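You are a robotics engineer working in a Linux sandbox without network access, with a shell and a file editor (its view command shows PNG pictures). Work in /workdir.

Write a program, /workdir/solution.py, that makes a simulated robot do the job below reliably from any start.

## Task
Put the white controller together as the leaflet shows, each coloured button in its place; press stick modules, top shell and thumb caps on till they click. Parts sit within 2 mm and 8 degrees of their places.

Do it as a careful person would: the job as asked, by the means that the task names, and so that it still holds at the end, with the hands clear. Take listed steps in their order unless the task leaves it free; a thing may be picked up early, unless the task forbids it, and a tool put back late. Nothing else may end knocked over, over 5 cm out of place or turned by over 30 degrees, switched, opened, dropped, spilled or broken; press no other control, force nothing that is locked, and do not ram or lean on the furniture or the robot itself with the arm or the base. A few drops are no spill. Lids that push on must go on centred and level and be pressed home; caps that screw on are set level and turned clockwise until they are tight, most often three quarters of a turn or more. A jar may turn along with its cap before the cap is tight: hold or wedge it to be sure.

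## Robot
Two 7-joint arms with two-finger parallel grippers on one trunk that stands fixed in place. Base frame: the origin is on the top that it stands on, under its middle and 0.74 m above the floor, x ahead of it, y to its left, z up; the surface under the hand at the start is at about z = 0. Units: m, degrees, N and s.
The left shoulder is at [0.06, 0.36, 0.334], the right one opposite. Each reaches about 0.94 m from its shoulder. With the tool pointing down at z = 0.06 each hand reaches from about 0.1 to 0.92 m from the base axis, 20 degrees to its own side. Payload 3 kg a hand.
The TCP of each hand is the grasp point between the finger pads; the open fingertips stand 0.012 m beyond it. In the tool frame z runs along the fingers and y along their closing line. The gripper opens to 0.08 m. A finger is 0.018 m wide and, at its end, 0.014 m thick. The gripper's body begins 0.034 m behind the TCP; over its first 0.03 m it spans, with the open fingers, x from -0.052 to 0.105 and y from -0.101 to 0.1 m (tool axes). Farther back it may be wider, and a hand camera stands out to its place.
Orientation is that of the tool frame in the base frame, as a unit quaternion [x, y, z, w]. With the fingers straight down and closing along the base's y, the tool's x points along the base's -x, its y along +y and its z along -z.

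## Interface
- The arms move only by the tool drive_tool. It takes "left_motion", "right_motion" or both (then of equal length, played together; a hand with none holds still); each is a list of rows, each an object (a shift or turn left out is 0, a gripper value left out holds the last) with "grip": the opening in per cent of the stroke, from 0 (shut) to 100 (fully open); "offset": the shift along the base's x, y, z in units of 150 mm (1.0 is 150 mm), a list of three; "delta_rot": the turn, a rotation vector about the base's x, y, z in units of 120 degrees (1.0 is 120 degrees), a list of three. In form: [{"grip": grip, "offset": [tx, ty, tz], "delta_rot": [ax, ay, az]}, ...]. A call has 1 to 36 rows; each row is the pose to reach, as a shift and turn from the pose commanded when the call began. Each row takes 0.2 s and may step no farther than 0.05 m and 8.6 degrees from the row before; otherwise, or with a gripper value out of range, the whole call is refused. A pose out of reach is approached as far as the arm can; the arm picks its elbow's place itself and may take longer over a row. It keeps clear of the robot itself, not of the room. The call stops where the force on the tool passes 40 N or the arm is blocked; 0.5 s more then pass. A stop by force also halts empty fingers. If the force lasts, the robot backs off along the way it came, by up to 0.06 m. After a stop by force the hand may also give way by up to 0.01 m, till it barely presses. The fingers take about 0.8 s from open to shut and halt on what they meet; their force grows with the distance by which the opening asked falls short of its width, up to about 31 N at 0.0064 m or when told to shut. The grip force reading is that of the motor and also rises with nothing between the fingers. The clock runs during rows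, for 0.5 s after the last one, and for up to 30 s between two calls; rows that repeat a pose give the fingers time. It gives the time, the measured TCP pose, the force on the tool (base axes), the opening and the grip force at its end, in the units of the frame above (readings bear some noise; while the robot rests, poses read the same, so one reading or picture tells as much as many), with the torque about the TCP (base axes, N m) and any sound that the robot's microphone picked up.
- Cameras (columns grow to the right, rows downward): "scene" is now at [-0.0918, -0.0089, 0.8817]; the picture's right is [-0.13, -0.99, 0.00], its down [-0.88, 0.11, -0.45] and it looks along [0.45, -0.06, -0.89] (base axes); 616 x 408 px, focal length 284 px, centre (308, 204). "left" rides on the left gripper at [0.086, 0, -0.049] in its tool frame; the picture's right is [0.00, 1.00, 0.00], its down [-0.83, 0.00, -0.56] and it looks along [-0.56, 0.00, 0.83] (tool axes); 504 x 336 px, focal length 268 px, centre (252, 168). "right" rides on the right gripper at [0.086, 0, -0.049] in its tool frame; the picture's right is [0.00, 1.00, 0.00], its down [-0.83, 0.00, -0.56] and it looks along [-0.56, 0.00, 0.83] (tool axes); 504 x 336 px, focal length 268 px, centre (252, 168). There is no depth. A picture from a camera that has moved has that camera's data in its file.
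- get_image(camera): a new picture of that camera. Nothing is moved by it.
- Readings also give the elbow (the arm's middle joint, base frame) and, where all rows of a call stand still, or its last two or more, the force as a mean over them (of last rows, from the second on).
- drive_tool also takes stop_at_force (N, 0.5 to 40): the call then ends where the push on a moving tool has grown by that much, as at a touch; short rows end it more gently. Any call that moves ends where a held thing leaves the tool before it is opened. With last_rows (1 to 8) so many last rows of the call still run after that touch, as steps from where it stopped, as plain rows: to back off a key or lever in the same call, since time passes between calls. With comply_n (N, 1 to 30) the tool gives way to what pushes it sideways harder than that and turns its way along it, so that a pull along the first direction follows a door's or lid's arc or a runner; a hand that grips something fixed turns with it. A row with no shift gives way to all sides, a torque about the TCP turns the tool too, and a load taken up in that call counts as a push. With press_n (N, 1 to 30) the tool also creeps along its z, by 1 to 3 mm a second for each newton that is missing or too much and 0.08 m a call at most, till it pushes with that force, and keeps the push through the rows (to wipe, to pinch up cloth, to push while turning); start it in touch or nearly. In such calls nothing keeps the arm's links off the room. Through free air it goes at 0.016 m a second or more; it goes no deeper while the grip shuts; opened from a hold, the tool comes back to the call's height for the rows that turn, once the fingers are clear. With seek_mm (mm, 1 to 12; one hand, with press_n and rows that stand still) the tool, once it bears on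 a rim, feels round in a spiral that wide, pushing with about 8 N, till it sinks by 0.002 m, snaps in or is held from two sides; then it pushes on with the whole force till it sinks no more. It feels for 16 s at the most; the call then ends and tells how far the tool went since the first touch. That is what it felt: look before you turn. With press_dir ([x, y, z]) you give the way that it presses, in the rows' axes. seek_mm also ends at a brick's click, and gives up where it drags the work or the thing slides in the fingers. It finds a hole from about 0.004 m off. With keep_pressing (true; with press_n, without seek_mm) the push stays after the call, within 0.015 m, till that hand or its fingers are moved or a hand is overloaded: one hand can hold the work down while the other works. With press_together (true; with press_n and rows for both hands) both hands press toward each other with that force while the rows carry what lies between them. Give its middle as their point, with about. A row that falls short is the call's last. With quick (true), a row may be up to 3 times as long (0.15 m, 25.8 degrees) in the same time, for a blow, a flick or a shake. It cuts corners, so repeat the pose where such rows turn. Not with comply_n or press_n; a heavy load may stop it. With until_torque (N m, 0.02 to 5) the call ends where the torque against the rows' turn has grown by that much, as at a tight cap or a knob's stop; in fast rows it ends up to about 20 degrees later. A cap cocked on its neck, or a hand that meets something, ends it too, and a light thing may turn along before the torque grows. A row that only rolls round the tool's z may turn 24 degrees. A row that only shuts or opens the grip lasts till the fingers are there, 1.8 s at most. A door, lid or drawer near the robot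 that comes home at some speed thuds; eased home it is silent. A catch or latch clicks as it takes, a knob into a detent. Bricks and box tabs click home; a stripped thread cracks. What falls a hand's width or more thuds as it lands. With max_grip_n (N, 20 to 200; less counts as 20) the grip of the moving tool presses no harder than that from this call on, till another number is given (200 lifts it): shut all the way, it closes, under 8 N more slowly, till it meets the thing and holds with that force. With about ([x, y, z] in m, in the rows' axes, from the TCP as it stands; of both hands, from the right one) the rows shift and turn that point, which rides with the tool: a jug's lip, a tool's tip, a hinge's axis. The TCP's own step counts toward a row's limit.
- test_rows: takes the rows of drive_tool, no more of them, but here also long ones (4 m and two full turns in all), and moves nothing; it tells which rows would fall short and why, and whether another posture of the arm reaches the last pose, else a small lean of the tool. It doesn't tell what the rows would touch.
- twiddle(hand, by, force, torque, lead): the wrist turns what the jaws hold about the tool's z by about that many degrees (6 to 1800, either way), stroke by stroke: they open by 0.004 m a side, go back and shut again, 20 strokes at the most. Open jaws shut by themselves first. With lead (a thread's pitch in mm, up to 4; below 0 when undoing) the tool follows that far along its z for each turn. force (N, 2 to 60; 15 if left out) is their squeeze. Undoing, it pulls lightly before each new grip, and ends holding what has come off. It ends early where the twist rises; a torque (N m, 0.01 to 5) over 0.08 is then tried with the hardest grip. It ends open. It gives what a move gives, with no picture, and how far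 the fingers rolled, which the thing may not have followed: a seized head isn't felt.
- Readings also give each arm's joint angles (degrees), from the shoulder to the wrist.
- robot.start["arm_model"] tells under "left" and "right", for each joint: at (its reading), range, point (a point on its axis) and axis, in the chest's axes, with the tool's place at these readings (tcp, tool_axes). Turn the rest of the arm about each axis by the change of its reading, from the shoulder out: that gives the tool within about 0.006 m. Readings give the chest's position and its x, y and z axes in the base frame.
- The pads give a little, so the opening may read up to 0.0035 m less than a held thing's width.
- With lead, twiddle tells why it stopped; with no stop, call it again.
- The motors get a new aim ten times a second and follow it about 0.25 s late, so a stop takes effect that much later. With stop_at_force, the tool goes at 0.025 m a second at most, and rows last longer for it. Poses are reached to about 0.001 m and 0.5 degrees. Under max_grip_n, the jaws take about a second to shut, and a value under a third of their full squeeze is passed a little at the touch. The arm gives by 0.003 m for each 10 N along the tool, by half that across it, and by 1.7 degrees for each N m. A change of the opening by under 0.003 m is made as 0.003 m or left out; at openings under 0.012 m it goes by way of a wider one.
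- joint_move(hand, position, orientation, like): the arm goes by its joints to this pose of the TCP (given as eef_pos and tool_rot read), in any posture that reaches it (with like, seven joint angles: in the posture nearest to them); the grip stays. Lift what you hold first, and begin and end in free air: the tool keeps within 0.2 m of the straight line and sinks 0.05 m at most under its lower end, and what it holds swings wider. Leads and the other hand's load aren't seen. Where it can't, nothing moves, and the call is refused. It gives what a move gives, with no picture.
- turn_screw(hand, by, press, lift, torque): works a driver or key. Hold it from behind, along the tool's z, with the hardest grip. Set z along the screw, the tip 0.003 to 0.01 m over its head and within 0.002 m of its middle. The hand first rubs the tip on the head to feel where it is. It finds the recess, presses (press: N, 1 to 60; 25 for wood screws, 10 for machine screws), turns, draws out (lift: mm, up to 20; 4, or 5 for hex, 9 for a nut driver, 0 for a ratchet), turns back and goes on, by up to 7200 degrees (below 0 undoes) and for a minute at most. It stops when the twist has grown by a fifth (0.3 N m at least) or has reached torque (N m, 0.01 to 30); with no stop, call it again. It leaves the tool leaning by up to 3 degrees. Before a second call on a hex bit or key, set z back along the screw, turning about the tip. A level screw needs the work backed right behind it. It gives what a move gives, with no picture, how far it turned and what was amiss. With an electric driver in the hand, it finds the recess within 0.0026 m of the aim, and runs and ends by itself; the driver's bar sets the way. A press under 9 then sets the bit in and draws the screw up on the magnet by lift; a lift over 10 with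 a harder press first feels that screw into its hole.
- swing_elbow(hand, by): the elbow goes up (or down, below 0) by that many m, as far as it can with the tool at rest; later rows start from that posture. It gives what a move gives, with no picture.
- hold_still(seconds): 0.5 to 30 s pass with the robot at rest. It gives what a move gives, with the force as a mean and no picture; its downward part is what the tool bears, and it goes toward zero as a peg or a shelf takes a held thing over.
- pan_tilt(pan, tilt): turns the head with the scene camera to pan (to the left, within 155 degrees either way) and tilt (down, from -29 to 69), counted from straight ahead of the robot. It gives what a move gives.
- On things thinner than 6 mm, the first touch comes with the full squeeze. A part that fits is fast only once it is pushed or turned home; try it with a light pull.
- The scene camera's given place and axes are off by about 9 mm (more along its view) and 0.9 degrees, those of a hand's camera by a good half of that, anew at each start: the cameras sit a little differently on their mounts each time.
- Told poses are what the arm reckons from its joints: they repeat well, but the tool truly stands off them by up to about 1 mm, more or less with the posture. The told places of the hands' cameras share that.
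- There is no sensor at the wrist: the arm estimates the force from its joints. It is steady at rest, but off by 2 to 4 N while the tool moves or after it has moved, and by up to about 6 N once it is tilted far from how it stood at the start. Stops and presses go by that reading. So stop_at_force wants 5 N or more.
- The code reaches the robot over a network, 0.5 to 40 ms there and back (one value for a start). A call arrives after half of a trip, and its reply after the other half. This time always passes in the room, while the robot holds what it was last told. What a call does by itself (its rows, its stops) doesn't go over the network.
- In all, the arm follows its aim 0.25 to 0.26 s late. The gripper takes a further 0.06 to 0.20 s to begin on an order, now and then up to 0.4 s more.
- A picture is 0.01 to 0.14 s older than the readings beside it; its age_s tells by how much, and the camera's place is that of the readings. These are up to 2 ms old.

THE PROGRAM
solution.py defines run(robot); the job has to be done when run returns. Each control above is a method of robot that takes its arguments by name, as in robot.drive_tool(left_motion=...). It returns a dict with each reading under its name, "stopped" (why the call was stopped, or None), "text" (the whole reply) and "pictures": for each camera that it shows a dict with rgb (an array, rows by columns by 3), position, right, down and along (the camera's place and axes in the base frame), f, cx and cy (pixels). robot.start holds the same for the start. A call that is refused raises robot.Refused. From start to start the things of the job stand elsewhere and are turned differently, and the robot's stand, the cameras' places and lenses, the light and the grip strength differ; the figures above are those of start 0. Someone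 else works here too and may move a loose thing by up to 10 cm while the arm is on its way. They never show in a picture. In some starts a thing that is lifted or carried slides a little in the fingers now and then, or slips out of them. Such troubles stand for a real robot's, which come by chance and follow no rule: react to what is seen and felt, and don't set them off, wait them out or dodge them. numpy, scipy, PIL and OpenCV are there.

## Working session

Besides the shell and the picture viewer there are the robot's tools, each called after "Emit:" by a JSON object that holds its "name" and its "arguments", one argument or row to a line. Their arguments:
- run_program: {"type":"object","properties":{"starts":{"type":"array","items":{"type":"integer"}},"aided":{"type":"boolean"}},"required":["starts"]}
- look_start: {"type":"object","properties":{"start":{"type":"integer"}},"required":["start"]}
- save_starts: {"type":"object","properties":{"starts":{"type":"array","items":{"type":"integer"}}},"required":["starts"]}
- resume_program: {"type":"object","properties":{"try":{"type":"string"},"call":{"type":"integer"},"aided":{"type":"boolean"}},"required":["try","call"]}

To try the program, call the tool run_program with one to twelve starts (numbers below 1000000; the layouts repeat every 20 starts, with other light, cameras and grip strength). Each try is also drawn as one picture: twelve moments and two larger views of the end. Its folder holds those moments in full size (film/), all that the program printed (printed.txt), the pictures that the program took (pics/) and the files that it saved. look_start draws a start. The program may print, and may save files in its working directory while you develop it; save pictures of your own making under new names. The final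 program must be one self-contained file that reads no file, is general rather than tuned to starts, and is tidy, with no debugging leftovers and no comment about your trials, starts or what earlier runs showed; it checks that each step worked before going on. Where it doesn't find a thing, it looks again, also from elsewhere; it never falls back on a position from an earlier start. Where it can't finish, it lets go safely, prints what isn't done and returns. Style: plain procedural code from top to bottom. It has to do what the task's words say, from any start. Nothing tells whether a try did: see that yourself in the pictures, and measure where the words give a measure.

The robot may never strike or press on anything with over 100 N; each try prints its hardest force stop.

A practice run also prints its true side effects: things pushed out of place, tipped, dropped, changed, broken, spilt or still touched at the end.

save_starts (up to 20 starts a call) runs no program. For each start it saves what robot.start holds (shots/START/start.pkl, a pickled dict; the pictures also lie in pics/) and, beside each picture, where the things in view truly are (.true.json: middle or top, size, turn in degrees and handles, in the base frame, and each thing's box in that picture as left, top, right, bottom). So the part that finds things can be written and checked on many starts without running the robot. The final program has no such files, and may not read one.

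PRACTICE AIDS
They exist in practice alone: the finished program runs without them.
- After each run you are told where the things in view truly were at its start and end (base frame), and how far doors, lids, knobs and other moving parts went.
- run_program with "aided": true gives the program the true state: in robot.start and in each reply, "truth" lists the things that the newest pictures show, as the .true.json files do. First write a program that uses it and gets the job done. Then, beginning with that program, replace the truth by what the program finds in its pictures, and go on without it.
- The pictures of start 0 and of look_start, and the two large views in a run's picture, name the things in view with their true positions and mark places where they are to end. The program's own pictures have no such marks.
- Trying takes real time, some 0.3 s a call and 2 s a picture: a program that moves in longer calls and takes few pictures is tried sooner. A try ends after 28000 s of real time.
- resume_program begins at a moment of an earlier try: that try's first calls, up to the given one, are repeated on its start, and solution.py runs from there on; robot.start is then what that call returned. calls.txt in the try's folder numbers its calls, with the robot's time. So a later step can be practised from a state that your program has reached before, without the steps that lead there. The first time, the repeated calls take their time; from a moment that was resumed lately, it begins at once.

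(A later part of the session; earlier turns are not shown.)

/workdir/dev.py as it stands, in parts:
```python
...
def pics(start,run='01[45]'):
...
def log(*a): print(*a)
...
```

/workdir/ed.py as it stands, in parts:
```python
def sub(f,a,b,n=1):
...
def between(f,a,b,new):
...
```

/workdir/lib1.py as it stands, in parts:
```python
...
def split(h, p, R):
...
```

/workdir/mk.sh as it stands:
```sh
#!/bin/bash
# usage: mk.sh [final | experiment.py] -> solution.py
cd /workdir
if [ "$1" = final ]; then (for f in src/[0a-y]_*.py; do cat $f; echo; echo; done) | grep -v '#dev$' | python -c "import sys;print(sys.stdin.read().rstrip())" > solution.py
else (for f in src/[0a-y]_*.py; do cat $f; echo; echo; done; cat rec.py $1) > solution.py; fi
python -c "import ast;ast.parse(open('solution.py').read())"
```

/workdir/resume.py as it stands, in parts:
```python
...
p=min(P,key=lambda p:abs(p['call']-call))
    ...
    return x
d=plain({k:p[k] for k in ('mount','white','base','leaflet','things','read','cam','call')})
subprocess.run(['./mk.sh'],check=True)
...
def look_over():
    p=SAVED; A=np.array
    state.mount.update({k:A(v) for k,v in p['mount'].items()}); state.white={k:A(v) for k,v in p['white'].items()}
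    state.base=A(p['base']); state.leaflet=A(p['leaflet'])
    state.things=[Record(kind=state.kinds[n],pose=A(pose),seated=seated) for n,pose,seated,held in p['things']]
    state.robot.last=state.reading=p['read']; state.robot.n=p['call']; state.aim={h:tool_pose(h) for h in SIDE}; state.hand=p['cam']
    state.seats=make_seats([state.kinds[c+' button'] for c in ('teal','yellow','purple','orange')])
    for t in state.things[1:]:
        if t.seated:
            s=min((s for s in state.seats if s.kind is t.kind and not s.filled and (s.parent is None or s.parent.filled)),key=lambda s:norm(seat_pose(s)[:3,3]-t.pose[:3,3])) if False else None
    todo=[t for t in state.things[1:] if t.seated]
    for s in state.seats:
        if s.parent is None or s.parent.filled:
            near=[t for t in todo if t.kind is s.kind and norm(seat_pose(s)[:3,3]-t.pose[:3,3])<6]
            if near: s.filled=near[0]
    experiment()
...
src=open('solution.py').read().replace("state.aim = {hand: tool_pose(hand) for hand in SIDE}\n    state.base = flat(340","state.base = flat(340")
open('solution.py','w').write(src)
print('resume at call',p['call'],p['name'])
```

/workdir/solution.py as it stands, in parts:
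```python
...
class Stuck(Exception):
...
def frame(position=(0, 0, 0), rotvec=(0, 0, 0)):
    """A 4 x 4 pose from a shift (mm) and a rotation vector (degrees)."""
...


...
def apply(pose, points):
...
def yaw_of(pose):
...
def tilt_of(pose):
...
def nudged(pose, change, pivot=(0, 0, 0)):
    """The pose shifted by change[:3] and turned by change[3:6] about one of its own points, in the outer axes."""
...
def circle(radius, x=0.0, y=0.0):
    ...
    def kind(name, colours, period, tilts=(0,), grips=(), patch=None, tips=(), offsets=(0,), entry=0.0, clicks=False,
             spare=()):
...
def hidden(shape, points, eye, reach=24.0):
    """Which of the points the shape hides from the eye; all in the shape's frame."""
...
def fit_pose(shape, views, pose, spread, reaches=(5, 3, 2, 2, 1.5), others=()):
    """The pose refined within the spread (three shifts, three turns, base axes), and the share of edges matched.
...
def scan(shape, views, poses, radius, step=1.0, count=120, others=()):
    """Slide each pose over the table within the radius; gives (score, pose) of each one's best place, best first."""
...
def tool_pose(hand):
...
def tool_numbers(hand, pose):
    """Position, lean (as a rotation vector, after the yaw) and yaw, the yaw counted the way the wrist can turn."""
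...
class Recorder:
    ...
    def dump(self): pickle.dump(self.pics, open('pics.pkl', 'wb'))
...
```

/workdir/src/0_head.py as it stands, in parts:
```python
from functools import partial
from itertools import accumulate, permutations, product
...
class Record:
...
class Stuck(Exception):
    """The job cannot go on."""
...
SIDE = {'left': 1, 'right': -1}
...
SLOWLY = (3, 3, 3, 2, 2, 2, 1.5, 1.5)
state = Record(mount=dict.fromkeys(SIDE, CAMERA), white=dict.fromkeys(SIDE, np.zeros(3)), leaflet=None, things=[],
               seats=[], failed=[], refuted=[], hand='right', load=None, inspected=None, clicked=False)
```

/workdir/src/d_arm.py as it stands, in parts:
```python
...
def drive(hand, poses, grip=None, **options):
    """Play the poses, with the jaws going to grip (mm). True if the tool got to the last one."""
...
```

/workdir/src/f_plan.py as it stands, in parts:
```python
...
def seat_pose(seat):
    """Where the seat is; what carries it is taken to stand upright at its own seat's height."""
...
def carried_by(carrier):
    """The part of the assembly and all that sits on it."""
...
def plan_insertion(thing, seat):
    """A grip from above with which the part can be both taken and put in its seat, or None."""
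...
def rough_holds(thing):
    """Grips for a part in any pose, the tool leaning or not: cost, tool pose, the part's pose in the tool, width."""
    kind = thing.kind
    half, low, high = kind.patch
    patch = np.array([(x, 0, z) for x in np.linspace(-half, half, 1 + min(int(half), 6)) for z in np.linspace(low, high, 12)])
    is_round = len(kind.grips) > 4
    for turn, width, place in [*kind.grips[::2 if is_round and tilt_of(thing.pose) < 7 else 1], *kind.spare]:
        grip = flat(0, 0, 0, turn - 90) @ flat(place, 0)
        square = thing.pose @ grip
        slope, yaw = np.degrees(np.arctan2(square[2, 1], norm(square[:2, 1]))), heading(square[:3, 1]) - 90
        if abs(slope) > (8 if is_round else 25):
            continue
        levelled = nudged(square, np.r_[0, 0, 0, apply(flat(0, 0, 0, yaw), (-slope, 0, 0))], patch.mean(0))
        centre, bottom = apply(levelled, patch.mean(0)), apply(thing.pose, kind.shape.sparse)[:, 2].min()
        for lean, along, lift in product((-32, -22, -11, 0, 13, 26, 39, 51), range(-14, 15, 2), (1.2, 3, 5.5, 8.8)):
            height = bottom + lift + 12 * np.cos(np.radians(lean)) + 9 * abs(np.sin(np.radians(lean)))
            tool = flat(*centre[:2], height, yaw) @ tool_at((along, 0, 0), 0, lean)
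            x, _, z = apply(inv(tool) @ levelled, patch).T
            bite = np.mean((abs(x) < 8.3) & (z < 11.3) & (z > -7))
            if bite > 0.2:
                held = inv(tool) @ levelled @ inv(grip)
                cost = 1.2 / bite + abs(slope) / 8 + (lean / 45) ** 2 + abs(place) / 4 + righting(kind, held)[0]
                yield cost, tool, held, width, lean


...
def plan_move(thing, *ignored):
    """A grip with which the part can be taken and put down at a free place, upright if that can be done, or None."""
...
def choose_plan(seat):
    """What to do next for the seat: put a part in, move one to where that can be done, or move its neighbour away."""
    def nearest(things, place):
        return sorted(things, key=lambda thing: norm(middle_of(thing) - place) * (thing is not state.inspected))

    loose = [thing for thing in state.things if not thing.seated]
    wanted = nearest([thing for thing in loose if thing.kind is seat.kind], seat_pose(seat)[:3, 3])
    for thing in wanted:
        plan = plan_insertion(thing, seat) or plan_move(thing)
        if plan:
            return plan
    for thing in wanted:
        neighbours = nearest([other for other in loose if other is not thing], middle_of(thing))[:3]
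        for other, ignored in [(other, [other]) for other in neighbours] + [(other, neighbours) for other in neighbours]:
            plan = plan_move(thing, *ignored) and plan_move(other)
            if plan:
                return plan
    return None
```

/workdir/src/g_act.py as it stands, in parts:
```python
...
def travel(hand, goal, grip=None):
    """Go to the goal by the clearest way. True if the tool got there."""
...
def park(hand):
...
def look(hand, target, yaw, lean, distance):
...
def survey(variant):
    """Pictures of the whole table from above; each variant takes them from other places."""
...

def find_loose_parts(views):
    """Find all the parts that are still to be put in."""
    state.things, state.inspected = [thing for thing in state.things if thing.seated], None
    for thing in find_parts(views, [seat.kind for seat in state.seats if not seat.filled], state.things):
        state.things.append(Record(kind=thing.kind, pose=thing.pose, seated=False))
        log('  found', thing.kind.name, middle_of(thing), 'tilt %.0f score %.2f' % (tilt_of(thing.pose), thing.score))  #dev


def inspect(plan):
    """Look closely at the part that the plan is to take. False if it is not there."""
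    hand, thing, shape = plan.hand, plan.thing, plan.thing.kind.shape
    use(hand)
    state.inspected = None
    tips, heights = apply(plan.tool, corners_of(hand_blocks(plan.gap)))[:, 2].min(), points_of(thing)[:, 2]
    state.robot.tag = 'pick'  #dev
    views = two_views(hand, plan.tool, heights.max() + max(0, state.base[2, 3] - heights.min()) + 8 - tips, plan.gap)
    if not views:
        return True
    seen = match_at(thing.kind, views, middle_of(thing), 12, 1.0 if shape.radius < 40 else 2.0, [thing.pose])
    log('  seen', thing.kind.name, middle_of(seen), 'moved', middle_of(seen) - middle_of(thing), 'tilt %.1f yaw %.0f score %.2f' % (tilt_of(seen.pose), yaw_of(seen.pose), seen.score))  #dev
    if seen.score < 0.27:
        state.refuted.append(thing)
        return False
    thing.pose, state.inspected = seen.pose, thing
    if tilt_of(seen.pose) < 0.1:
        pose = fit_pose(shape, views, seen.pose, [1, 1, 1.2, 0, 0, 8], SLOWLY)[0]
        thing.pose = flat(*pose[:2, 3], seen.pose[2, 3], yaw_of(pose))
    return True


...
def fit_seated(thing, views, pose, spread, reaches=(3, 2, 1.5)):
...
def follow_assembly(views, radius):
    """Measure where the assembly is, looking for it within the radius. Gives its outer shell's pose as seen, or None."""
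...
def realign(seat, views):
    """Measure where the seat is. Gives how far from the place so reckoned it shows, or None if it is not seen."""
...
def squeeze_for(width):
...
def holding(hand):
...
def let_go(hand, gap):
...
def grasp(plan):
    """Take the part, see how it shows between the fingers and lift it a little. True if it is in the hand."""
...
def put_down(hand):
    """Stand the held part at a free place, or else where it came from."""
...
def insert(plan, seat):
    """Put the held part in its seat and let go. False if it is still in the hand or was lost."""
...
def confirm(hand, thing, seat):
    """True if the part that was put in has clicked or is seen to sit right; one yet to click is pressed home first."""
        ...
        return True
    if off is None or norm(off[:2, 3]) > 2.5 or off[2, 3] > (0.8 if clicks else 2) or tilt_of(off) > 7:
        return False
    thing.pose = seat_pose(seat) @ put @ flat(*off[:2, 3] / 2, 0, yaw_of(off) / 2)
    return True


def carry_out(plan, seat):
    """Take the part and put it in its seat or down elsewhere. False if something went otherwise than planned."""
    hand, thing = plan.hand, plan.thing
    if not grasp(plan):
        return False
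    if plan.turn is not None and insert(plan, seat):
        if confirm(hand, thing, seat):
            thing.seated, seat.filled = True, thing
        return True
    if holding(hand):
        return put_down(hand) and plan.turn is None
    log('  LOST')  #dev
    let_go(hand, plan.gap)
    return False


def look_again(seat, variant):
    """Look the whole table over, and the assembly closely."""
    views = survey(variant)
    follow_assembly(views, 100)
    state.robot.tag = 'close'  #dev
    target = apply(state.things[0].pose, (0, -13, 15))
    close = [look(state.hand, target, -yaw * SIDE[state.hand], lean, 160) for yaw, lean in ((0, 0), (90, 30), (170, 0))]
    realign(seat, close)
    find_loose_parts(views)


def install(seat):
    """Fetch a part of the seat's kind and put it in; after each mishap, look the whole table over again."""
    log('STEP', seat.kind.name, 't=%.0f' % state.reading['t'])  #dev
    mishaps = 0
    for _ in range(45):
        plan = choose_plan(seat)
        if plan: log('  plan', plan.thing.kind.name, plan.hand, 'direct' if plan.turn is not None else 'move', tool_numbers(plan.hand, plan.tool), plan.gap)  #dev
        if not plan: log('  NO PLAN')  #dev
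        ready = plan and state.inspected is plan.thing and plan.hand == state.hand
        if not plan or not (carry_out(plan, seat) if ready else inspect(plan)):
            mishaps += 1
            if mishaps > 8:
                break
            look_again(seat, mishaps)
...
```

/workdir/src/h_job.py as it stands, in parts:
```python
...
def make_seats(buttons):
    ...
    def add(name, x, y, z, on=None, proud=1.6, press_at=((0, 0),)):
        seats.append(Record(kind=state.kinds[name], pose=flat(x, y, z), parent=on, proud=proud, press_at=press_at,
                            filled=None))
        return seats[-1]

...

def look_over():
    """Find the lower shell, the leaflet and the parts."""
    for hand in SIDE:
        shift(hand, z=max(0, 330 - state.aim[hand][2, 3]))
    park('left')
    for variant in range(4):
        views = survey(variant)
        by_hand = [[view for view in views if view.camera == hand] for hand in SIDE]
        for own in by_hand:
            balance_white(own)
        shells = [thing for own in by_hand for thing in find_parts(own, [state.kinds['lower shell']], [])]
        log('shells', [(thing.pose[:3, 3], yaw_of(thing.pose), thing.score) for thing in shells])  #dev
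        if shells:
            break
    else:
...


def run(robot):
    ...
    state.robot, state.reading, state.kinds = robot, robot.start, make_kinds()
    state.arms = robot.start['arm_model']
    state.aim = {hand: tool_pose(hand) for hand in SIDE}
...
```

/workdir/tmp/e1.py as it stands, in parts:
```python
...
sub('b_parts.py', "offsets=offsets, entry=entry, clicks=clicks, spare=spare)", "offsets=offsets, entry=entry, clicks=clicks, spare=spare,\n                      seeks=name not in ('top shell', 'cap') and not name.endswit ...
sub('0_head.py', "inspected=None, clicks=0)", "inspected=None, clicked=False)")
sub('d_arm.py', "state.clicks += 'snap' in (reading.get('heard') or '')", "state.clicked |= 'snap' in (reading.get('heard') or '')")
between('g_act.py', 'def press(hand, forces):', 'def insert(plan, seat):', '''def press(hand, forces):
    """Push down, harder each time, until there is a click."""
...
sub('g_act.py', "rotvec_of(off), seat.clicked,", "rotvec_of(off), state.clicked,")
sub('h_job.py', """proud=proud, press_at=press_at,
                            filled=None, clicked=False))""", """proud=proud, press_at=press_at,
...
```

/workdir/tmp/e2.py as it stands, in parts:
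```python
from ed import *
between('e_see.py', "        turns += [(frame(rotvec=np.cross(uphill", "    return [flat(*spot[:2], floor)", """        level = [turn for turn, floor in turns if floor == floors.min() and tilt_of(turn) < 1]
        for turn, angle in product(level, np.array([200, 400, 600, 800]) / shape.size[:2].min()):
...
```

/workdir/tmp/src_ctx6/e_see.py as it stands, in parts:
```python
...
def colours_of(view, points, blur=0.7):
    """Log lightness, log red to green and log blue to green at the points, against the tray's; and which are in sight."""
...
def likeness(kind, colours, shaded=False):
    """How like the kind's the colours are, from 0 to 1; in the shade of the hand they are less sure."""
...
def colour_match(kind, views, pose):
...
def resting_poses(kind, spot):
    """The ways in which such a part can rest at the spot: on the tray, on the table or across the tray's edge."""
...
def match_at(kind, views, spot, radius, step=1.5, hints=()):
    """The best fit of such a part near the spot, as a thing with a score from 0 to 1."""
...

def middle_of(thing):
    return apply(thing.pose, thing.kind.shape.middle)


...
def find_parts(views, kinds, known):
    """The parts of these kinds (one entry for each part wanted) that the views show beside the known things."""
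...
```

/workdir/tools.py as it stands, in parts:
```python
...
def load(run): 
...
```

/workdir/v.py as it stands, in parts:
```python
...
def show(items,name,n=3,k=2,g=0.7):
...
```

```bash
cd /workdir && python - <<'EOF'
from ed import *
sub('e_see.py','''def middle_of(thing):''','''def match_anyhow(kind, views, spot, radius, hints=()):
    """The best fit of such a part with its middle near the spot, at any height and leaning any way."""
    shape, step = kind.shape, 1 + kind.shape.radius / 35
    tries = [frame(spot + (0, 0, z) - apply(pose, shape.middle)) @ pose for pose in resting_poses(kind, spot) for z in (-4, 0, 4)]
    best = [pose for _, pose in scan(shape, views, tries, radius, step)[:6]]
    for lean in np.minimum(np.array([500, 250]) / shape.size[:2].min(), (24, 12)):
        tries = [nudged(pose, [0, 0, z, *turn, 0], shape.middle)
                 for pose in best for turn in [(0, 0), *circle(lean)[::5]] for z in (-1.5, 0, 1.5)]
        best = [pose for _, pose in scan(shape, views, tries, 3 * step, step)[:5]]
    fits = [fit_pose(shape, views, pose, [2, 2, 2, 6, 6, 6], SLOWLY[2:]) for pose in [*hints, *best]]
    found = [Record(kind=kind, pose=pose, score=match * colour_match(kind, views, pose) ** 0.5) for pose, match in fits]
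    twins = [middle_of(thing) for thing in state.things if thing.seated and thing.kind.shape is shape]
    return max(found, key=lambda thing: thing.score * all(norm(middle_of(thing) - twin) > 6 for twin in twins))


def find_stray(kind, views):
    """The likeliest part of this kind lying on or beside the assembly."""
    cells = apply(state.things[0].pose, np.moveaxis(np.mgrid[-110:111:2, -104:57:2, 3:46:2], 0, -1))
    sights = [colours_of(view, cells.reshape(len(cells), -1, 3), 1.5) for view in views]
    alike = np.prod([np.where(seen, likeness(kind, colours, True), 0.3) for colours, seen in sights], 0).reshape(cells.shape[:3])
    for thing in state.things:
        if thing.seated and thing.kind is kind:
            alike[norm(cells - middle_of(thing), axis=3) < kind.shape.size.max() / 2] = 0
    scale = np.minimum(kind.shape.size[0] / 7, (6, 6, 2))
    blobs = ndimage.gaussian_filter(alike, scale) - ndimage.gaussian_filter(alike, 2 * scale) / 2
    peaks = blobs == ndimage.maximum_filter(blobs, 4 * scale + 1)
    spots = cells[peaks][np.argsort(-blobs[peaks])[:6 if kind.shape.radius < 40 else 2]]
    state.spots = spots  #dev
    return max((match_anyhow(kind, views, spot, 5 + 0.4 * kind.shape.radius) for spot in spots), key=lambda thing: thing.score)


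def is_stray(thing):
    """True for a loose part that is in or on the lower shell."""
    shell = state.things[0]
    point = apply(inv(shell.pose), middle_of(thing))
    return hidden(shell.kind.shape, point[None], point - (0, 0, 100), 70.0)[0]


def middle_of(thing):''')

between('g_act.py','def find_loose_parts(','def inspect(','''def close_views():
    """Pictures of the assembly from three sides."""
    state.robot.tag = 'close'  #dev
    target = apply(state.things[0].pose, (0, -13, 15))
    return [look(state.hand, target, -yaw * SIDE[state.hand], lean, 160) for yaw, lean in ((0, 0), (90, 30), (170, 0))]


def open_seats():
    return [seat for seat in state.seats if not seat.filled]


def find_loose_parts(views, close=()):
    """Find all the parts that are still to be put in; if the one wanted next is not on the table, it may have fallen
    onto the assembly, which the close views show. True if there is none to be seen there."""
    wanted = [seat.kind for seat in open_seats()]
    state.things, state.inspected = [thing for thing in state.things if thing.seated], None
    found = find_parts(views, wanted, state.things)
    sure = [thing for thing in found if thing.kind is wanted[0] and thing.score > 0.45]
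    if close and len(sure) < wanted.count(wanted[0]):
        stray = find_stray(wanted[0], close)
        log('  stray', stray.kind.name, middle_of(stray), 'tilt %.0f score %.2f' % (tilt_of(stray.pose), stray.score))  #dev
        if stray.score > 0.3:
            found = [thing for thing in found if thing.kind is not stray.kind or thing in sure] + [stray]
    for thing in found:
        state.things.append(Record(kind=thing.kind, pose=thing.pose, seated=False))
        log('  found', thing.kind.name, middle_of(thing), 'tilt %.0f score %.2f' % (tilt_of(thing.pose), thing.score))  #dev


''')
sub('g_act.py','''which the close views show. True if there is none to be seen there."""''','''which the close views show."""''')
sub('g_act.py','''    seen = match_at(thing.kind, views, middle_of(thing), 12, 1.0 if shape.radius < 40 else 2.0, [thing.pose])
''','''    if is_stray(thing):
        seen = match_anyhow(thing.kind, views, middle_of(thing), 6, [thing.pose])
    else:
        seen = match_at(thing.kind, views, middle_of(thing), 12, 1.0 if shape.radius < 40 else 2.0, [thing.pose])
''')
sub('g_act.py','''    if off is None or norm(off[:2, 3]) > 2.5 or off[2, 3] > (0.8 if clicks else 2) or tilt_of(off) > 7:
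        return False
''','''    if off is None or norm(off[:2, 3]) > 2.5 or off[2, 3] > (0.8 if clicks else 2) or tilt_of(off) > 7.5:
        return False
    if seat.kind.period > 15 and abs(yaw_of(off)) > 5.5:
        return False
''')
between('g_act.py','def carry_out(',None,'''def carry_out(plan, seat):
    """Take the part and put it in its seat or down elsewhere. False if something went otherwise than planned."""
    hand, thing, stray = plan.hand, plan.thing, is_stray(plan.thing)
    if not grasp(plan):
        return False
    if plan.turn is not None and not stray and insert(plan, seat):
        if confirm(hand, thing, seat):
            thing.seated, seat.filled = True, thing
        return True
    if holding(hand):
        return put_down(hand) and plan.turn is None and not stray
    log('  LOST')  #dev
    thing.pose = tool_pose(hand) @ thing.held
    let_go(hand, plan.gap)
    return False


def all_in_place(views):
    """True if the parts that lie loosely on the board still show in their seats; the seats of others count as open."""
    uncovered = [seat for seat in state.seats if seat.filled and seat.parent and not seat.kind.clicks
                 and len(carried_by(seat.filled)) == 1 and open_seats()[0].kind.name != 'cap']
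    for seat in uncovered:
        thing = seat.filled
        pose, match = fit_seated(thing, views, thing.pose, [1, 1, 1, 4, 4, 2])
        log('  in place', thing.kind.name, '%.2f %.2f' % (match, colour_match(thing.kind, views, pose)), (pose - thing.pose)[:3, 3], '%.1f' % tilt_of(pose))  #dev
        if match < 0.2 or norm((pose - thing.pose)[:3, 3]) > 3 or tilt_of(pose) > 10:
            thing.seated, seat.filled = False, None
    return all(seat.filled for seat in uncovered)


def look_again(variant):
    """Look the whole table over, and the assembly closely."""
    views = survey(variant)
    follow_assembly(views, 100)
    close = close_views()
    realign(open_seats()[0], close)
    find_loose_parts(views, close)
    loose = [thing for thing in state.things if not thing.seated]
    if len(loose) == len(open_seats()) and not any(map(is_stray, loose)) and not all_in_place(close):
        find_loose_parts(views, close)


def take_step(seat):
    """Do the next thing that helps to fill the seat. False after a mishap."""
    if seat.steps == 0: log('STEP', seat.kind.name, 't=%.0f' % state.reading['t'])  #dev
    if seat.kind.name == 'top shell' and seat.steps == 0:
        views = close_views()
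        realign(seat, views)
        return all_in_place(views)
    plan = choose_plan(seat)
    if plan: log('  plan', plan.thing.kind.name, plan.hand, 'direct' if plan.turn is not None else 'move', tool_numbers(plan.hand, plan.tool), plan.gap)  #dev
    if not plan: log('  NO PLAN')  #dev
    if plan and state.inspected is plan.thing and plan.hand == state.hand:
        return carry_out(plan, seat)
    return plan is not None and inspect(plan)


def assemble():
    """Fill the seats in their order; after each mishap, look everything over again."""
    while open_seats():
        seat = open_seats()[0]
        if not take_step(seat):
            seat.mishaps += 1
            look_again(seat.mishaps)
        seat.steps += 1
        if not seat.filled and (seat.mishaps > 10 or seat.steps > 50):
            raise Stuck('the ' + seat.kind.name + ' could not be put in')
''')
sub('h_job.py',"filled=None))","filled=None, steps=0, mishaps=0))")
between('h_job.py',"    try:\n        look_over()",None,'''    try:
        look_over()
        assemble()
    except (Stuck, robot.Refused) as reason:
        left = ', '.join(seat.kind.name for seat in open_seats()) or 'everything'
        print('Not finished:', reason, '- still to be put in:', left)
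        log('STUCK', reason)  #dev
    finally:  #dev
        robot.dump()  #dev
    with suppress(robot.Refused):
        if state.load:
            put_down(state.hand)
        park(state.hand)
''')
sub('0_head.py','from functools','from contextlib import suppress\nfrom functools')
sub('f_plan.py',"        plan = plan_insertion(thing, seat) or plan_move(thing)\n","        plan = is_stray(thing) and plan_move(thing) or plan_insertion(thing, seat) or plan_move(thing)\n")
sub('f_plan.py',"(1.2, 3, 5.5, 8.8)):","(1.2, 3, 5.5, 8.8, 11.5)):")
EOF
cat exp/inj.py; sed -i "s/^d=plain({k:p\[k\] for k in ('mount','white','base','leaflet','things','read','cam','call')})/&\nd['arms']=plain(pickle.load(open('\/workdir\/shots\/0\/start.pkl','rb'))['arm_model'])/" resume.py && python - <<'EOF'
s=open('/workdir/resume.py').read()
s=s.replace("state.base=A(p['base']);","state.arms=p['arms']; state.base=A(p['base']);")
s=s.replace('''open('solution.py','w').write(src)''','''src=src.replace("    state.arms = robot.start['arm_model']\\n","")\nopen('solution.py','w').write(src)''')
open('/workdir/resume.py','w').write(s)
s=open('/workdir/dev.py').read()
s+="\nstate.arms=pickle.load(open('/workdir/shots/0/start.pkl','rb'))['arm_model']\n"
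open('/workdir/dev.py','w').write(s)
import pickle,glob
for f in sorted(glob.glob('/workdir/shots/*/start.pkl'))[:20]:
    S=pickle.load(open(f,'rb')); print(f.split('/')[3],S['chest position'],S['arm_model']['left']['point'][0],end='; ')
EOF
```

```text
import itertools
_k=itertools.count()
def _inj():
    a=np.radians(137.5*next(_k)); e=(2.0*np.cos(a),2.0*np.sin(a),0); log('  INJECT',np.round(e,1)); return e
state.inject=_inj
0 [0.0001, -0.0, 0.334] [0.06, 0.36, 0.0]; 1 [-0.0002, 0.0001, 0.3341] [0.06, 0.36, 0.0]; 10 [-0.0002, 0.0001, 0.3342] [0.06, 0.36, 0.0]; 11 [0.0001, 0.0, 0.3338] [0.06, 0.36, 0.0]; 12 [-0.0, 0.0002, 0.334] [0.06, 0.36, 0.0]; 13 [-0.0001, 0.0002, 0.3339] [0.06, 0.36, 0.0]; 14 [-0.0, -0.0001, 0.3341] [0.06, 0.36, 0.0]; 15 [0.0003, -0.0002, 0.334] [0.06, 0.36, 0.0]; 16 [-0.0001, -0.0001, 0.3342] [0.06, 0.36, 0.0]; 17 [-0.0001, -0.0002, 0.3341] [0.06, 0.36, 0.0]; 18 [0.0, 0.0001, 0.3341] [0.06, 0.36, 0.0]; 19 [-0.0, 0.0001, 0.334] [0.06, 0.36, 0.0]; 2 [0.0001, -0.0, 0.3339] [0.06, 0.36, 0.0]; 3 [-0.0, -0.0001, 0.3341] [0.06, 0.36, 0.0]; 4 [0.0, -0.0, 0.334] [0.06, 0.36, 0.0]; 5 [-0.0, -0.0001, 0.3342] [0.06, 0.36, 0.0]; 6 [-0.0001, 0.0001, 0.334] [0.06, 0.36, 0.0]; 7 [0.0, -0.0, 0.334] [0.06, 0.36, 0.0]; 8 [-0.0, 0.0001, 0.334] [0.06, 0.36, 0.0]; 9 [0.0001, -0.0001, 0.3341] [0.06, 0.36, 0.0]; 
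```

```bash
cd /workdir && cat > exp/drop.py <<'EOF'
_insert = insert
def insert(plan, seat):
    if not hasattr(state, 'rng'): state.rng = np.random.default_rng(int(abs(state.base[1, 3] * 1e6)) % 1000003)
    if not getattr(seat, 'dropped', False):
        seat.dropped = True
        if state.rng.random() < 0.3:
            hand = plan.hand
            near = frame((0, 0, seat.kind.entry + 12)) @ seat_pose(seat) @ plan.turn @ inv(plan.thing.held)
            a = state.rng.random() * 6.28; r, z = [(0, 0), (12, 12), (25, 20), (40, 28)][state.rng.integers(4)]
            if travel(hand, frame((r * np.cos(a), r * np.sin(a), z)) @ near):
                log('  DROP', seat.kind.name, r, z)
                drive(hand, [state.aim[hand]] * 3, plan.width + 4); drive(hand, [state.aim[hand]] * 3, squeeze_for(plan.width))
                return False
    return _insert(plan, seat)
EOF
./mk.sh exp/drop.py
```

```text
(no output)
```

Emit:
{"name": "run_program", "arguments": {
  "starts": [1,8],
  "aided": true
}}

```text
start 1: the program ran to its end; ended at 902 s after 459 calls; force stops 0; side effects: none; picture: runs/026_start1/film.png
truly, at the start (base frame, m): controller battery middle [0.469, -0.274, 0.011], turned 41.0 degrees; controller board middle [0.273, 0.11, 0.011], turned -90.0 degrees; button pad middle [0.277, -0.406, 0.003], turned -101.0 degrees; direction pad middle [0.348, -0.424, 0.009], turned -78.0 degrees; top shell middle [0.397, 0.11, 0.016], turned -90.0 degrees; controller leaflet middle [0.613, -0.098, 0.133], turned -90.0 degrees; work tray middle [0.345, -0.07, 0.008], turned -90.0 degrees; lower shell middle [0.316, -0.07, 0.017], turned -90.0 degrees; seal tester lid middle [0.95, -0.391, 0.282], turned to -0.0 degrees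 (shut 0.0, open 100.0); seal tester middle [0.95, -0.396, 0.197], turned -180.0 degrees
truly, at the end (base frame, m): rumble motor middle [0.469, -0.02, 0.019], turned 50.0 degrees; controller battery middle [0.296, -0.064, 0.018], turned -92.0 degrees; controller board middle [0.273, 0.11, 0.011], turned -90.0 degrees; button pad middle [0.277, -0.406, 0.003], turned -101.0 degrees; yellow button middle [0.46, -0.146, 0.016], turned 144.0 degrees; purple button middle [0.388, -0.112, 0.016], turned -20.0 degrees; orange button middle [0.413, -0.042, 0.016], turned 1.0 degrees; teal button middle [0.47, 0.082, 0.016], turned 21.0 degrees; direction pad middle [0.348, -0.424, 0.009], turned -78.0 degrees; top shell middle [0.397, 0.11, 0.016], turned -90.0 degrees; seal tester power switch middle [0.855, -0.255, 0.198], turned to -12.0 degrees (shut -12.0, open 12.0); seal tester lid middle [0.95, -0.391, 0.282], turned to -0.0 degrees (shut 0.0, open 100.0); controller leaflet middle [0.613, -0.098, 0.133], turned -90.0 degrees; seal tester middle [0.95, -0.396, 0.197], turned -180.0 degrees; phone middle [0.95, -0.1, 0.145], turned 87.0 degrees
truly, parts that move: seal tester lid turns from 0 (shut) to 100 (open) degrees: -0 at the start, -0 to -0 on the way, -0 at the end; seal tester power switch turns from -12 (shut) to 12 (open) degrees: -12 at the start, -12 to -12 on the way, -12 at the end
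Not finished: the battery could not be put in - still to be put in: battery, motor, motor, board, module, module, direction pad, button pad, teal button, yellow button, purple button, orange button, top shell, cap, cap

start 8: the program ran to its end; ended at 1040 s after 585 calls; force stops 1, the hardest at 40 N; side effects: none; picture: runs/026_start8/film.png
truly, at the start (base frame, m): rumble motor middle [0.417, -0.154, 0.019], turned 96.0 degrees; rumble motor middle [0.395, 0.05, 0.019], turned 126.0 degrees; controller battery middle [0.474, -0.162, 0.011], turned 50.0 degrees; controller board middle [0.273, 0.21, 0.011], turned -90.0 degrees; button pad middle [0.247, -0.239, 0.01], turned -133.0 degrees; direction pad middle [0.499, -0.258, 0.009], turned -27.0 degrees; stick module middle [0.305, -0.087, 0.015], turned -176.0 degrees; stick module middle [0.313, -0.15, 0.018], turned -90.0 degrees; top shell middle [0.407, 0.238, 0.016], turned 85.0 degrees; thumb cap middle [0.257, -0.15, 0.014], turned -90.0 degrees; controller leaflet middle [0.621, 0.056, 0.133], turned -89.0 degrees; work tray middle [0.345, 0.03, 0.008], turned -90.0 degrees; lower shell middle [0.316, 0.03, 0.017], turned -90.0 degrees; seal tester lid middle [0.95, -0.291, 0.282], turned to -0.0 degrees (shut 0.0, open 100.0); seal tester middle [0.95, -0.296, 0.197], turned -180.0 degrees
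truly, at the end (base frame, m): rumble motor middle [0.291, -0.029, 0.022], turned -95.0 degrees; rumble motor middle [0.29, 0.088, 0.022], turned -89.0 degrees; controller battery middle [0.335, 0.029, 0.014], turned -89.0 degrees; controller board middle [0.377, 0.042, 0.018], turned -90.0 degrees; button pad middle [0.247, -0.239, 0.01], turned -133.0 degrees; yellow button middle [0.45, -0.071, 0.016], turned -43.0 degrees; orange button middle [0.418, -0.074, 0.016], turned -45.0 degrees; teal button middle [0.42, 0.094, 0.016], turned 6.0 degrees; direction pad middle [0.499, -0.258, 0.009], turned -27.0 degrees; stick module middle [0.305, -0.087, 0.015], turned -177.0 degrees; stick module middle [0.313, -0.15, 0.018], turned -90.0 degrees; top shell middle [0.407, 0.238, 0.016], turned 85.0 degrees; thumb cap middle [0.257, -0.1, 0.014], turned -90.0 degrees; thumb cap middle [0.257, -0.15, 0.014], turned -90.0 degrees; seal tester lid middle [0.95, -0.291, 0.282], turned to -0.0 degrees (shut 0.0, open 100.0); seal tester middle [0.95, -0.296, 0.197], turned -180.0 degrees
truly, parts that move: seal tester lid turns from 0 (shut) to 100 (open) degrees: -0 at the start, -0 to -0 on the way, -0 at the end; seal tester power switch turns from -12 (shut) to 12 (open) degrees: -12 at the start, -12 to -12 on the way, -12 at the end
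Not finished: the board could not be put in - still to be put in: board, module, module, direction pad, button pad, teal button, yellow button, purple button, orange button, top shell, cap, cap
```

```bash
cd /workdir; for s in 1 8; do echo == $s; grep -n -A400 "DROP" runs/026_start$s/log.txt | grep -v -E "^[0-9]+-      #|  found| way " | cut -c1-150 | head -50; done; python audit.py 026; grep -h " way " runs/026_start*/log.txt | awk '{print $2,$3}' | sort | uniq -c | sort -k2 -n | tail -30
```

```text
== 1
134:  DROP battery 40 28
137-  LOST
164-  assembly 0.65 [ 0.12  0.09 -0.04] -0.19
173-  assembly 0.65 [ 0.53  0.02 -0.1 ] 0.02
174-  stray battery [296.18 -63.82  17.31] tilt 29 score 0.78
190-  NO PLAN
215-  assembly 0.63 [ 0.13 -0.64 -0.13] -0.55
226-  assembly 0.68 [-0.12  0.47  0.08] 0.48
227-  stray battery [296.05 -63.83  17.87] tilt 29 score 0.81
243-  NO PLAN
268-  assembly 0.67 [-0.1   0.26 -0.39] -0.09
277-  assembly 0.65 [ 0.15 -0.09  0.03] 0.13
278-  stray battery [296.03 -63.84  17.39] tilt 29 score 0.79
294-  NO PLAN
319-  assembly 0.62 [-0.24 -0.26 -0.19] -0.18
330-  assembly 0.68 [0.07 0.25 0.13] 0.28
331-  stray battery [296.   -63.83  17.79] tilt 29 score 0.80
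347-  NO PLAN
372-  assembly 0.67 [ 0.02 -0.03  0.03] -0.15
381-  assembly 0.64 [ 0.07  0.06 -0.01] 0.05
382-  stray battery [296.02 -63.82  17.51] tilt 29 score 0.80
398-  NO PLAN
423-  assembly 0.63 [ 0.1  -0.76  0.1 ] -0.48
434-  assembly 0.68 [-0.12  0.37  0.04] 0.47
435-  stray battery [296.07 -63.94  17.77] tilt 29 score 0.81
451-  NO PLAN
476-  assembly 0.66 [-0.09  0.27 -0.21] -0.10
485-  assembly 0.65 [ 0.23  0.05 -0.07] 0.09
486-  stray battery [296.15 -63.76  17.36] tilt 29 score 0.79
502-  NO PLAN
527-  assembly 0.64 [ 0.06 -0.23  0.03] -0.19
== 8
268:  DROP board 40 28
271-  LOST
298-  assembly 0.53 [-0.59 -0.28 -0.08] 0.30
307-  assembly 0.61 [0.   0.42 0.09] 0.24
320-  plan board left direct [373.91  21.69  20.08   0.     0.     0.   -89.56] 56.3
324-  seen board [373.79  41.78  10.23] moved [-0.19  0.09  0.  ] tilt 0.0 yaw -90 score 0.25
349-  assembly 0.51 [ 0.07 -0.08 -0.5 ] 0.05
360-  assembly 0.49 [-0.    0.13  0.12] -1.11
361-  stray board [377.42  41.19  18.54] tilt 21 score 0.32
374-  plan board right move [376.83  37.2   28.57   0.     0.     0.    87.57] 56.3
378-  seen board [375.28  43.3   17.86] moved [-2.14  2.11 -0.67] tilt 22.1 yaw -92 score 0.29
379-  plan board right move [374.68  37.32  28.26   0.     0.     0.    88.38] 56.3
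384-  GRASP FAILED [0.12 0.18 1.74] 38.1
411-  assembly 0.49 [ 0.11 -0.07  0.32] 0.67
420-  assembly 0.61 [0.02 0.27 0.32] 0.33
421-  stray board [377.46  42.78  16.9 ] tilt 21 score 0.44
434-  plan board left move [376.93  38.79  27.01   0.     0.     0.   -91.48] 56.3
438-  seen board [377.35  41.14  16.92] moved [-0.11 -1.65  0.02] tilt 22.5 yaw -91 score 0.39
439-  plan board left move [376.89  39.14  27.04   0.     0.     0.   -90.69] 56.3
445-  GRASP FAILED [0.61 0.06 3.26] 56.0
472-  assembly 0.46 [ 0.13 -0.29 -0.18] 0.02
483-  assembly 0.48 [-0.17  0.26  0.18] -0.99
484-  stray board [376.84  40.31  23.74] tilt 20 score 0.23
496-  NO PLAN
521-  assembly 0.54 [-0.2  -0.44 -0.23] 0.67
530-  assembly 0.61 [0.01 0.29 0.34] 0.32
531-  stray board [376.78  42.22  17.26] tilt 21 score 0.48
544-  plan board left move [376.36  40.22  27.44   0.    26.     0.   -90.09] 56.3
548-  seen board [377.06  42.23  17.44] moved [0.28 0.01 0.18] tilt 24.5 yaw -90 score 0.58
549-  plan board left move [376.62  40.22  26.41   0.    26.     0.   -89.74] 56.3
552-  GRASP FAILED [ 0.48 -0.52  6.79] 56.0
579-  assembly 0.52 [ 0.28 -0.1  -0.52] 0.06
590-  assembly 0.48 [-0.19  0.12  0.11] -1.07
591-  stray board [376.86  40.37  23.6 ] tilt 19 score 0.24
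603-  NO PLAN
628-  assembly 0.49 [0.07 0.04 0.31] 0.66
637-  assembly 0.61 [-0.04  0.18  0.1 ] 0.33
638-  stray board [378.35  42.62  15.56] tilt 19 score 0.37
651-  plan board right move [377.94  40.63  25.79  -0.    26.     0.    89.82] 56.3
661-  seen board [376.87  42.3   17.03] moved [-1.49 -0.32  1.47] tilt 22.8 yaw -91 score 0.35
662-  plan board right move [376.43  42.31  26.62   0.    26.     0.    89.37] 56.3
667-  GRASP FAILED [0.27 0.69 6.08] 55.800000000000004
026_start1 snaps 0 surveys 12 | None:swing refused; battery:LOST; battery:NO PLAN; battery:NO PLAN; battery:NO PLAN; battery:NO PLAN; battery:NO PLAN; battery:NO PLAN; battery:NO PLAN; battery:NO PLAN; battery:NO PLAN; battery:NO PLAN; battery:STUCK
026_start8 snaps 0 surveys 12 | None:swing refused; battery:seek [ 0.64 -0.96 -0.13]; board:BUMP #148; board:GRASP FAILED; board:seen  0.34; board:LOST; board:seen  0.25; board:seen  0.29; board:GRASP FAILED; board:seen  0.39; board:GRASP FAILED; board:NO PLAN; board:GRASP FAILED; board:NO PLAN; board:seen  0.35; board:GRASP FAILED; board:GRASP FAILED; board:seen  0.16; board:STUCK
      moto(-0,-0 z22 y1 t0) moto(-0,1 z22 y-5 t0) 3
    166 -1.1 joints
      6 -0.8 joints
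     52 0.0 rows
      1 0.2 rows
      6 0.2 joints
      6 0.3 rows
      5 0.4 rows
      4 0.5 rows
      1 0.6 rows
      1 0.8 rows
     11 0.8 joints
      7 2.1 joints
      1 5.3 joints
      1 6.7 joints
      1 11.7 rows
```

```bash
cd /workdir && grep -n -B3 -A3 "swing refused" runs/026_start*/log.txt | cut -c1-200 | head -20; grep -n -B14 -A6 "#148" runs/026_start8/log.txt | cut -c1-200; grep -n -A4 -E " way (2|5|6|11)\." runs/026_start*/log.txt | cut -c1-180 | head -50; python - <<'EOF'
import pickle
for s in (1,8):
    P=pickle.load(open('/workdir/runs/026_start%d/pics.pkl'%s,'rb')); print(s,[p['call'] for p in P if p['name']=='close'][:6])
EOF
```

```text
runs/026_start1/log.txt-46-cal left [337.86 -69.92   7.18] -89.57893977446064 0.6832318341793693
runs/026_start1/log.txt-47-  way 6.7 joints [107, 107, 107, 374, 374, 374] j3 2
runs/026_start1/log.txt-48-      #43 l drive  [335.7 -69.1 106.5] err [-0.  -0.1 -0.1] F [-1.6, -1.1, -0.1] gap 79.9 [  55   16    2  136   -1   28 -122] 
runs/026_start1/log.txt:49:  swing refused
runs/026_start1/log.txt-50-      #44 l drive  [ 506.3 -123.5  340.9] err [-24.1   7.6 -33. ] F [0.0, 0.7, -1.2] gap 79.9 [ 61  20 -16  91   6  70   0] {'left hand out of reach, ': 'row 19 (row 19: the
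runs/026_start1/log.txt-51-  way -1.1 joints [341, 341, 341, 374, 374, 374] j3 -16
runs/026_start1/log.txt-52-      #46 l drive  [ 506.3 -123.5  341.2] err [0.  0.  0.3] F [0.0, 0.6, -1.0] gap 79.9 [ 61  20 -16  92   6  70   0] 
--
runs/026_start8/log.txt-47-      #42 l drive  [370.9 134.2 374.1] err [-0.3  0.5  0.1] F [-0.6, -2.1, -0.7] gap 80.0 [  7 -51  30 159  29  45 -10] 
runs/026_start8/log.txt-48-  way 5.3 joints [374, 374, 374, 374, 374, 374] j3 30
runs/026_start8/log.txt-49-      #44 l drive  [610.4 -39.6 373.8] err [ 0.4  0.3 -0.2] F [0.4, -0.1, 0.1] gap 80.0 [  2  30  46  80 -21  78  23] 
runs/026_start8/log.txt:50:  swing refused
runs/026_start8/log.txt-51-      #45 l drive  [ 544.5 -109.3  374.3] err [ 195.3 -118.2    0.3] F [1.4, 1.0, -0.2] gap 80.0 [ 10  28  44  82 -20  78  47] {'left hand out of reach, ': 'row 3 (row 3: th
runs/026_start8/log.txt-52-leaflet [526.17  52.37   2.53] 0.6368927782531172
runs/026_start8/log.txt-53-  way -1.1 joints [374, 374, 374, 188, 188, 188] j3 44
184-      #137 r drive  [328.9 -40.2  81.3] err [-0.1 -0.4 -0.3] F [1.0, 0.8, 0.2] gap 59.8 [ 65  10 -13 152   8  18  60] 
185-      #139 r drive  [290.8 -28.9  53.2] err [ 0.2 -0.  -0.4] F [0.7, 0.0, 0.8] gap 59.8 [ 66  15  -9 154  12  12  62] 
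186-  assembly 0.54 [-0.08  0.24  0.3 ] -0.06
187-  CHECK motor 0.51 [-0.31 -0.06  0.49] [ 0.59  0.53 -4.83] False 0.51 0.38
188-STEP board t=218
189-  plan board right direct [272.43 229.24  20.08   0.     0.     0.    90.05] 56.3
190-  way 0.0 rows [54, 55, 55, 61, 61, 61] j3 -9
191-      #141 r drive  [272.2 269.   61.2] err [-0.2 -0.2 -0.1] F [1.0, -0.3, 0.0] gap 56.8 [ 61  42  11 100 -12  40 -11] 
192-      #143 r drive  [272.4 228.8  33.2] err [-0.  -0.4 -0.1] F [1.2, 1.1, -1.1] gap 56.8 [ 59  41  11 108 -13  32 -11] 
193-  seen board [272.86 209.7   10.23] moved [0.2  0.46 0.  ] tilt 0.0 yaw -91 score 0.44
194-  plan board right direct [273.01 229.82  20.08   0.     0.     0.    89.14] 56.3
195-      #145 r drive  [273.4 229.6  32.9] err [ 0.4 -0.2 -0.4] F [-0.1, 0.0, -0.8] gap 56.8 [ 59  41  11 108 -13  33 -11] 
196-      #146 r drive {'stop_at_force': 8} [273.4 229.7  24.9] err [ 0.4 -0.1 -0.2] F [-0.1, 0.6, -0.8] gap 56.8 [ 60  42  10 107 -13  32 -10] 
197-      #147 r drive {'stop_at_force': 8} [273.3 229.4  19. ] err [ 0.3 -0.4  0.4] F [0.5, -0.1, 1.6] gap 56.8 [ 60  42  10 107 -13  32 -10] 
198:      #148 r drive  [272.9 229.7  19.3] err [-0.1 -0.1  0.7] F [0.3, -0.1, 0.0] gap 53.4 [ 60  42  10 107 -13  32 -10] {'stopped': 'stopped in r'}
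199-  GRASP FAILED [-0.11 -0.12 -0.78] 53.400000000000006
200-      #149 r drive  [272.9 229.7  19.2] err [ 0.   0.  -0.1] F [0.3, -0.1, -0.1] gap 56.3 [ 60  42  10 107 -13  32 -10] 
201-      #150 r drive  [273.7 229.5  31.1] err [ 0.8 -0.2 -0.2] F [-0.5, 0.4, -1.3] gap 56.3 [ 59  41  11 108 -13  33 -10] 
202-  way -1.1 joints [31, 90, 90, 191, 191, 191] j3 11
203-      #151 r drive  [273.2 229.2  89.9] err [ 0.3 -0.5 -0.1] F [0.2, -0.5, -0.5] gap 80.0 [ 58  34  13 110 -12  38 -12] 
204-      #152 r swing [ 350.  -230.   191.4] err [ 0.  -0.2  0.6] F [0.6, -1.5, -1.7] gap 80.0 [ 37 -15  -1 158 -28  60 -35] 
runs/026_start1/log.txt:47:  way 6.7 joints [107, 107, 107, 374, 374, 374] j3 2
runs/026_start1/log.txt-48-      #43 l drive  [335.7 -69.1 106.5] err [-0.  -0.1 -0.1] F [-1.6, -1.1, -0.1] gap 79.9 [  55   16    2  136   -1   28 -122] 
runs/026_start1/log.txt-49-  swing refused
runs/026_start1/log.txt-50-      #44 l drive  [ 506.3 -123.5  340.9] err [-24.1   7.6 -33. ] F [0.0, 0.7, -1.2] gap 79.9 [ 61  20 -16  91   6  70   0] {'left hand out of reach, ': 
runs/026_start1/log.txt-51-  way -1.1 joints [341, 341, 341, 374, 374, 374] j3 -16
--
runs/026_start1/log.txt:61:  way 2.1 joints [188, 188, 188, 420, 420, 420] j3 1
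runs/026_start1/log.txt-62-      #54 l drive  [ 502.  -213.6  188.1] err [ 0.1 -0.5 -0.2] F [-0.2, -0.2, 1.0] gap 79.9 [52 37  1 86 -4 52 40] 
runs/026_start1/log.txt-63-      #55 l swing [499.2 420.3 420. ] err [-0.8  0.3  0. ] F [-0.5, -0.5, -0.4] gap 79.9 [ -7 -21  -1 128   0  73 -53] 
runs/026_start1/log.txt-64-      #56 l drive  [499.6 420.  419.9] err [-0.4  0.  -0.1] F [-0.3, -0.6, -0.2] gap 79.9 [ -7 -21  -1 128   0  73 -52] 
runs/026_start1/log.txt-65-  way -1.1 joints [420, 420, 420, 107, 107, 107] j3 -11
--
runs/026_start1/log.txt:148:  way 2.1 joints [191, 191, 191, 420, 420, 420] j3 8
runs/026_start1/log.txt-149-      #113 l drive  [300.3  99.4 191.4] err [ 0.3 -0.4  0.6] F [1.8, -1.6, -1.6] gap 79.9 [ 48  -6   8 146 -18  66 -24] 
runs/026_start1/log.txt-150-      #114 l swing [499.4 420.3 420.3] err [-0.6  0.3  0.3] F [-0.1, -2.2, -0.7] gap 79.9 [ -7 -21  -1 128   0  73 -52] 
runs/026_start1/log.txt-151-      #115 l drive  [499.6 419.9 420.1] err [-0.4 -0.1  0.1] F [0.0, -2.1, -0.6] gap 79.9 [ -7 -21  -1 128   0  73 -52] 
runs/026_start1/log.txt-152-  way -1.1 joints [420, 420, 420, 191, 191, 191] j3 -7
--
runs/026_start1/log.txt:252:  way 2.1 joints [191, 191, 191, 420, 420, 420] j3 7
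runs/026_start1/log.txt-253-      #177 l drive  [290.    9.9 190.6] err [ 0.   0.1 -0.2] F [1.2, -3.0, -1.2] gap 79.9 [ 55   6   7 132 -15  70 -19] 
runs/026_start1/log.txt-254-      #178 l swing [500.  419.9 420.2] err [ 0.  -0.1  0.2] F [0.5, -1.6, -0.2] gap 79.9 [ -7 -21  -1 128   0  73 -53] 
runs/026_start1/log.txt-255-      #179 l drive  [500.  420.  420.4] err [0.  0.  0.4] F [-0.1, -1.7, -0.6] gap 79.9 [ -7 -21  -1 128   0  74 -52] 
runs/026_start1/log.txt-256-  way -1.1 joints [420, 420, 420, 191, 191, 191] j3 -5
--
runs/026_start1/log.txt:356:  way 2.1 joints [191, 191, 191, 420, 420, 420] j3 8
runs/026_start1/log.txt-357-      #241 l drive  [300.   99.6 190.6] err [ 0.  -0.2 -0.2] F [-0.1, -2.2, -2.5] gap 79.9 [ 48  -6   8 146 -18  65 -24] 
runs/026_start1/log.txt-358-      #242 l swing [499.7 420.4 420. ] err [-0.3  0.4  0. ] F [0.2, -1.0, -0.6] gap 79.9 [ -7 -21  -1 128   0  73 -52] 
runs/026_start1/log.txt-359-      #243 l drive  [499.8 420.  419.8] err [-0.2  0.  -0.2] F [0.0, -1.2, -0.5] gap 79.9 [ -7 -21  -1 128   0  73 -52] 
runs/026_start1/log.txt-360-  way -1.1 joints [420, 420, 420, 191, 191, 191] j3 1
--
runs/026_start1/log.txt:460:  way 2.1 joints [191, 191, 191, 420, 420, 420] j3 8
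runs/026_start1/log.txt-461-      #305 l drive  [289.9   9.5 190.6] err [-0.1 -0.3 -0.2] F [0.1, -0.6, -2.6] gap 79.9 [ 55   6   8 132 -15  70 -19] 
runs/026_start1/log.txt-462-      #306 l swing [499.6 419.9 419.8] err [-0.4 -0.1 -0.2] F [1.5, -0.3, -0.7] gap 79.9 [ -7 -21  -1 128   0  73 -52] 
runs/026_start1/log.txt-463-      #307 l drive  [499.7 419.6 419.6] err [-0.3 -0.4 -0.4] F [1.5, -0.4, -0.8] gap 79.9 [ -7 -21  -1 128   0  73 -52] 
runs/026_start1/log.txt-464-  way -1.1 joints [420, 420, 420, 191, 191, 191] j3 -2
--
runs/026_start1/log.txt:564:  way 2.1 joints [191, 191, 191, 420, 420, 420] j3 9
runs/026_start1/log.txt-565-      #369 l drive  [300.6  99.9 190.8] err [ 0.6  0.1 -0. ] F [1.7, -2.7, -1.9] gap 79.9 [ 46  -6   9 146 -18  65 -24] 
runs/026_start1/log.txt-566-      #370 l swing [499.8 420.4 419.9] err [-0.2  0.4 -0.1] F [0.5, -0.7, -0.6] gap 79.9 [ -7 -21  -1 128   0  73 -53] 
runs/026_start1/log.txt-567-      #371 l drive  [499.9 420.1 419.7] err [-0.1  0.1 -0.3] F [0.5, -0.5, -0.4] gap 79.9 [ -7 -21  -1 128   0  73 -53] 
runs/026_start1/log.txt-568-  way -1.1 joints [420, 420, 420, 191, 191, 191] j3 -5
--
runs/026_start1/log.txt:668:  way 2.1 joints [191, 191, 191, 420, 420, 420] j3 8
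runs/026_start1/log.txt-669-      #433 l drive  [289.9   9.7 191.1] err [-0.1 -0.1  0.3] F [-0.2, 0.5, -2.5] gap 79.9 [ 54   6   8 132 -15  70 -19] 
runs/026_start1/log.txt-670-      #434 l swing [500.  420.1 420. ] err [0.  0.1 0. ] F [0.5, -1.4, -0.1] gap 79.9 [ -7 -21   0 128   0  73 -52] 
runs/026_start1/log.txt-671-      #435 l drive  [500.  419.8 420. ] err [ 0.  -0.2  0. ] F [0.8, -1.0, -0.2] gap 79.9 [ -7 -21   0 128   0  73 -52] 
runs/026_start1/log.txt-672-  way -1.1 joints [420, 420, 420, 191, 191, 191] j3 -6
--
runs/026_start8/log.txt:45:  way 11.7 rows [107, 107, 107, 374, 374, 374] j3 20
runs/026_start8/log.txt-46-      #41 l drive  [371.  134.3 374.3] err [-0.2  0.6  0.3] F [-0.5, -2.0, -0.8] gap 80.0 [  7 -51  30 159  29  45 -10] 
1 [131, 133, 135, 162, 164, 168]
8 [177, 179, 181, 228, 230, 232]
```

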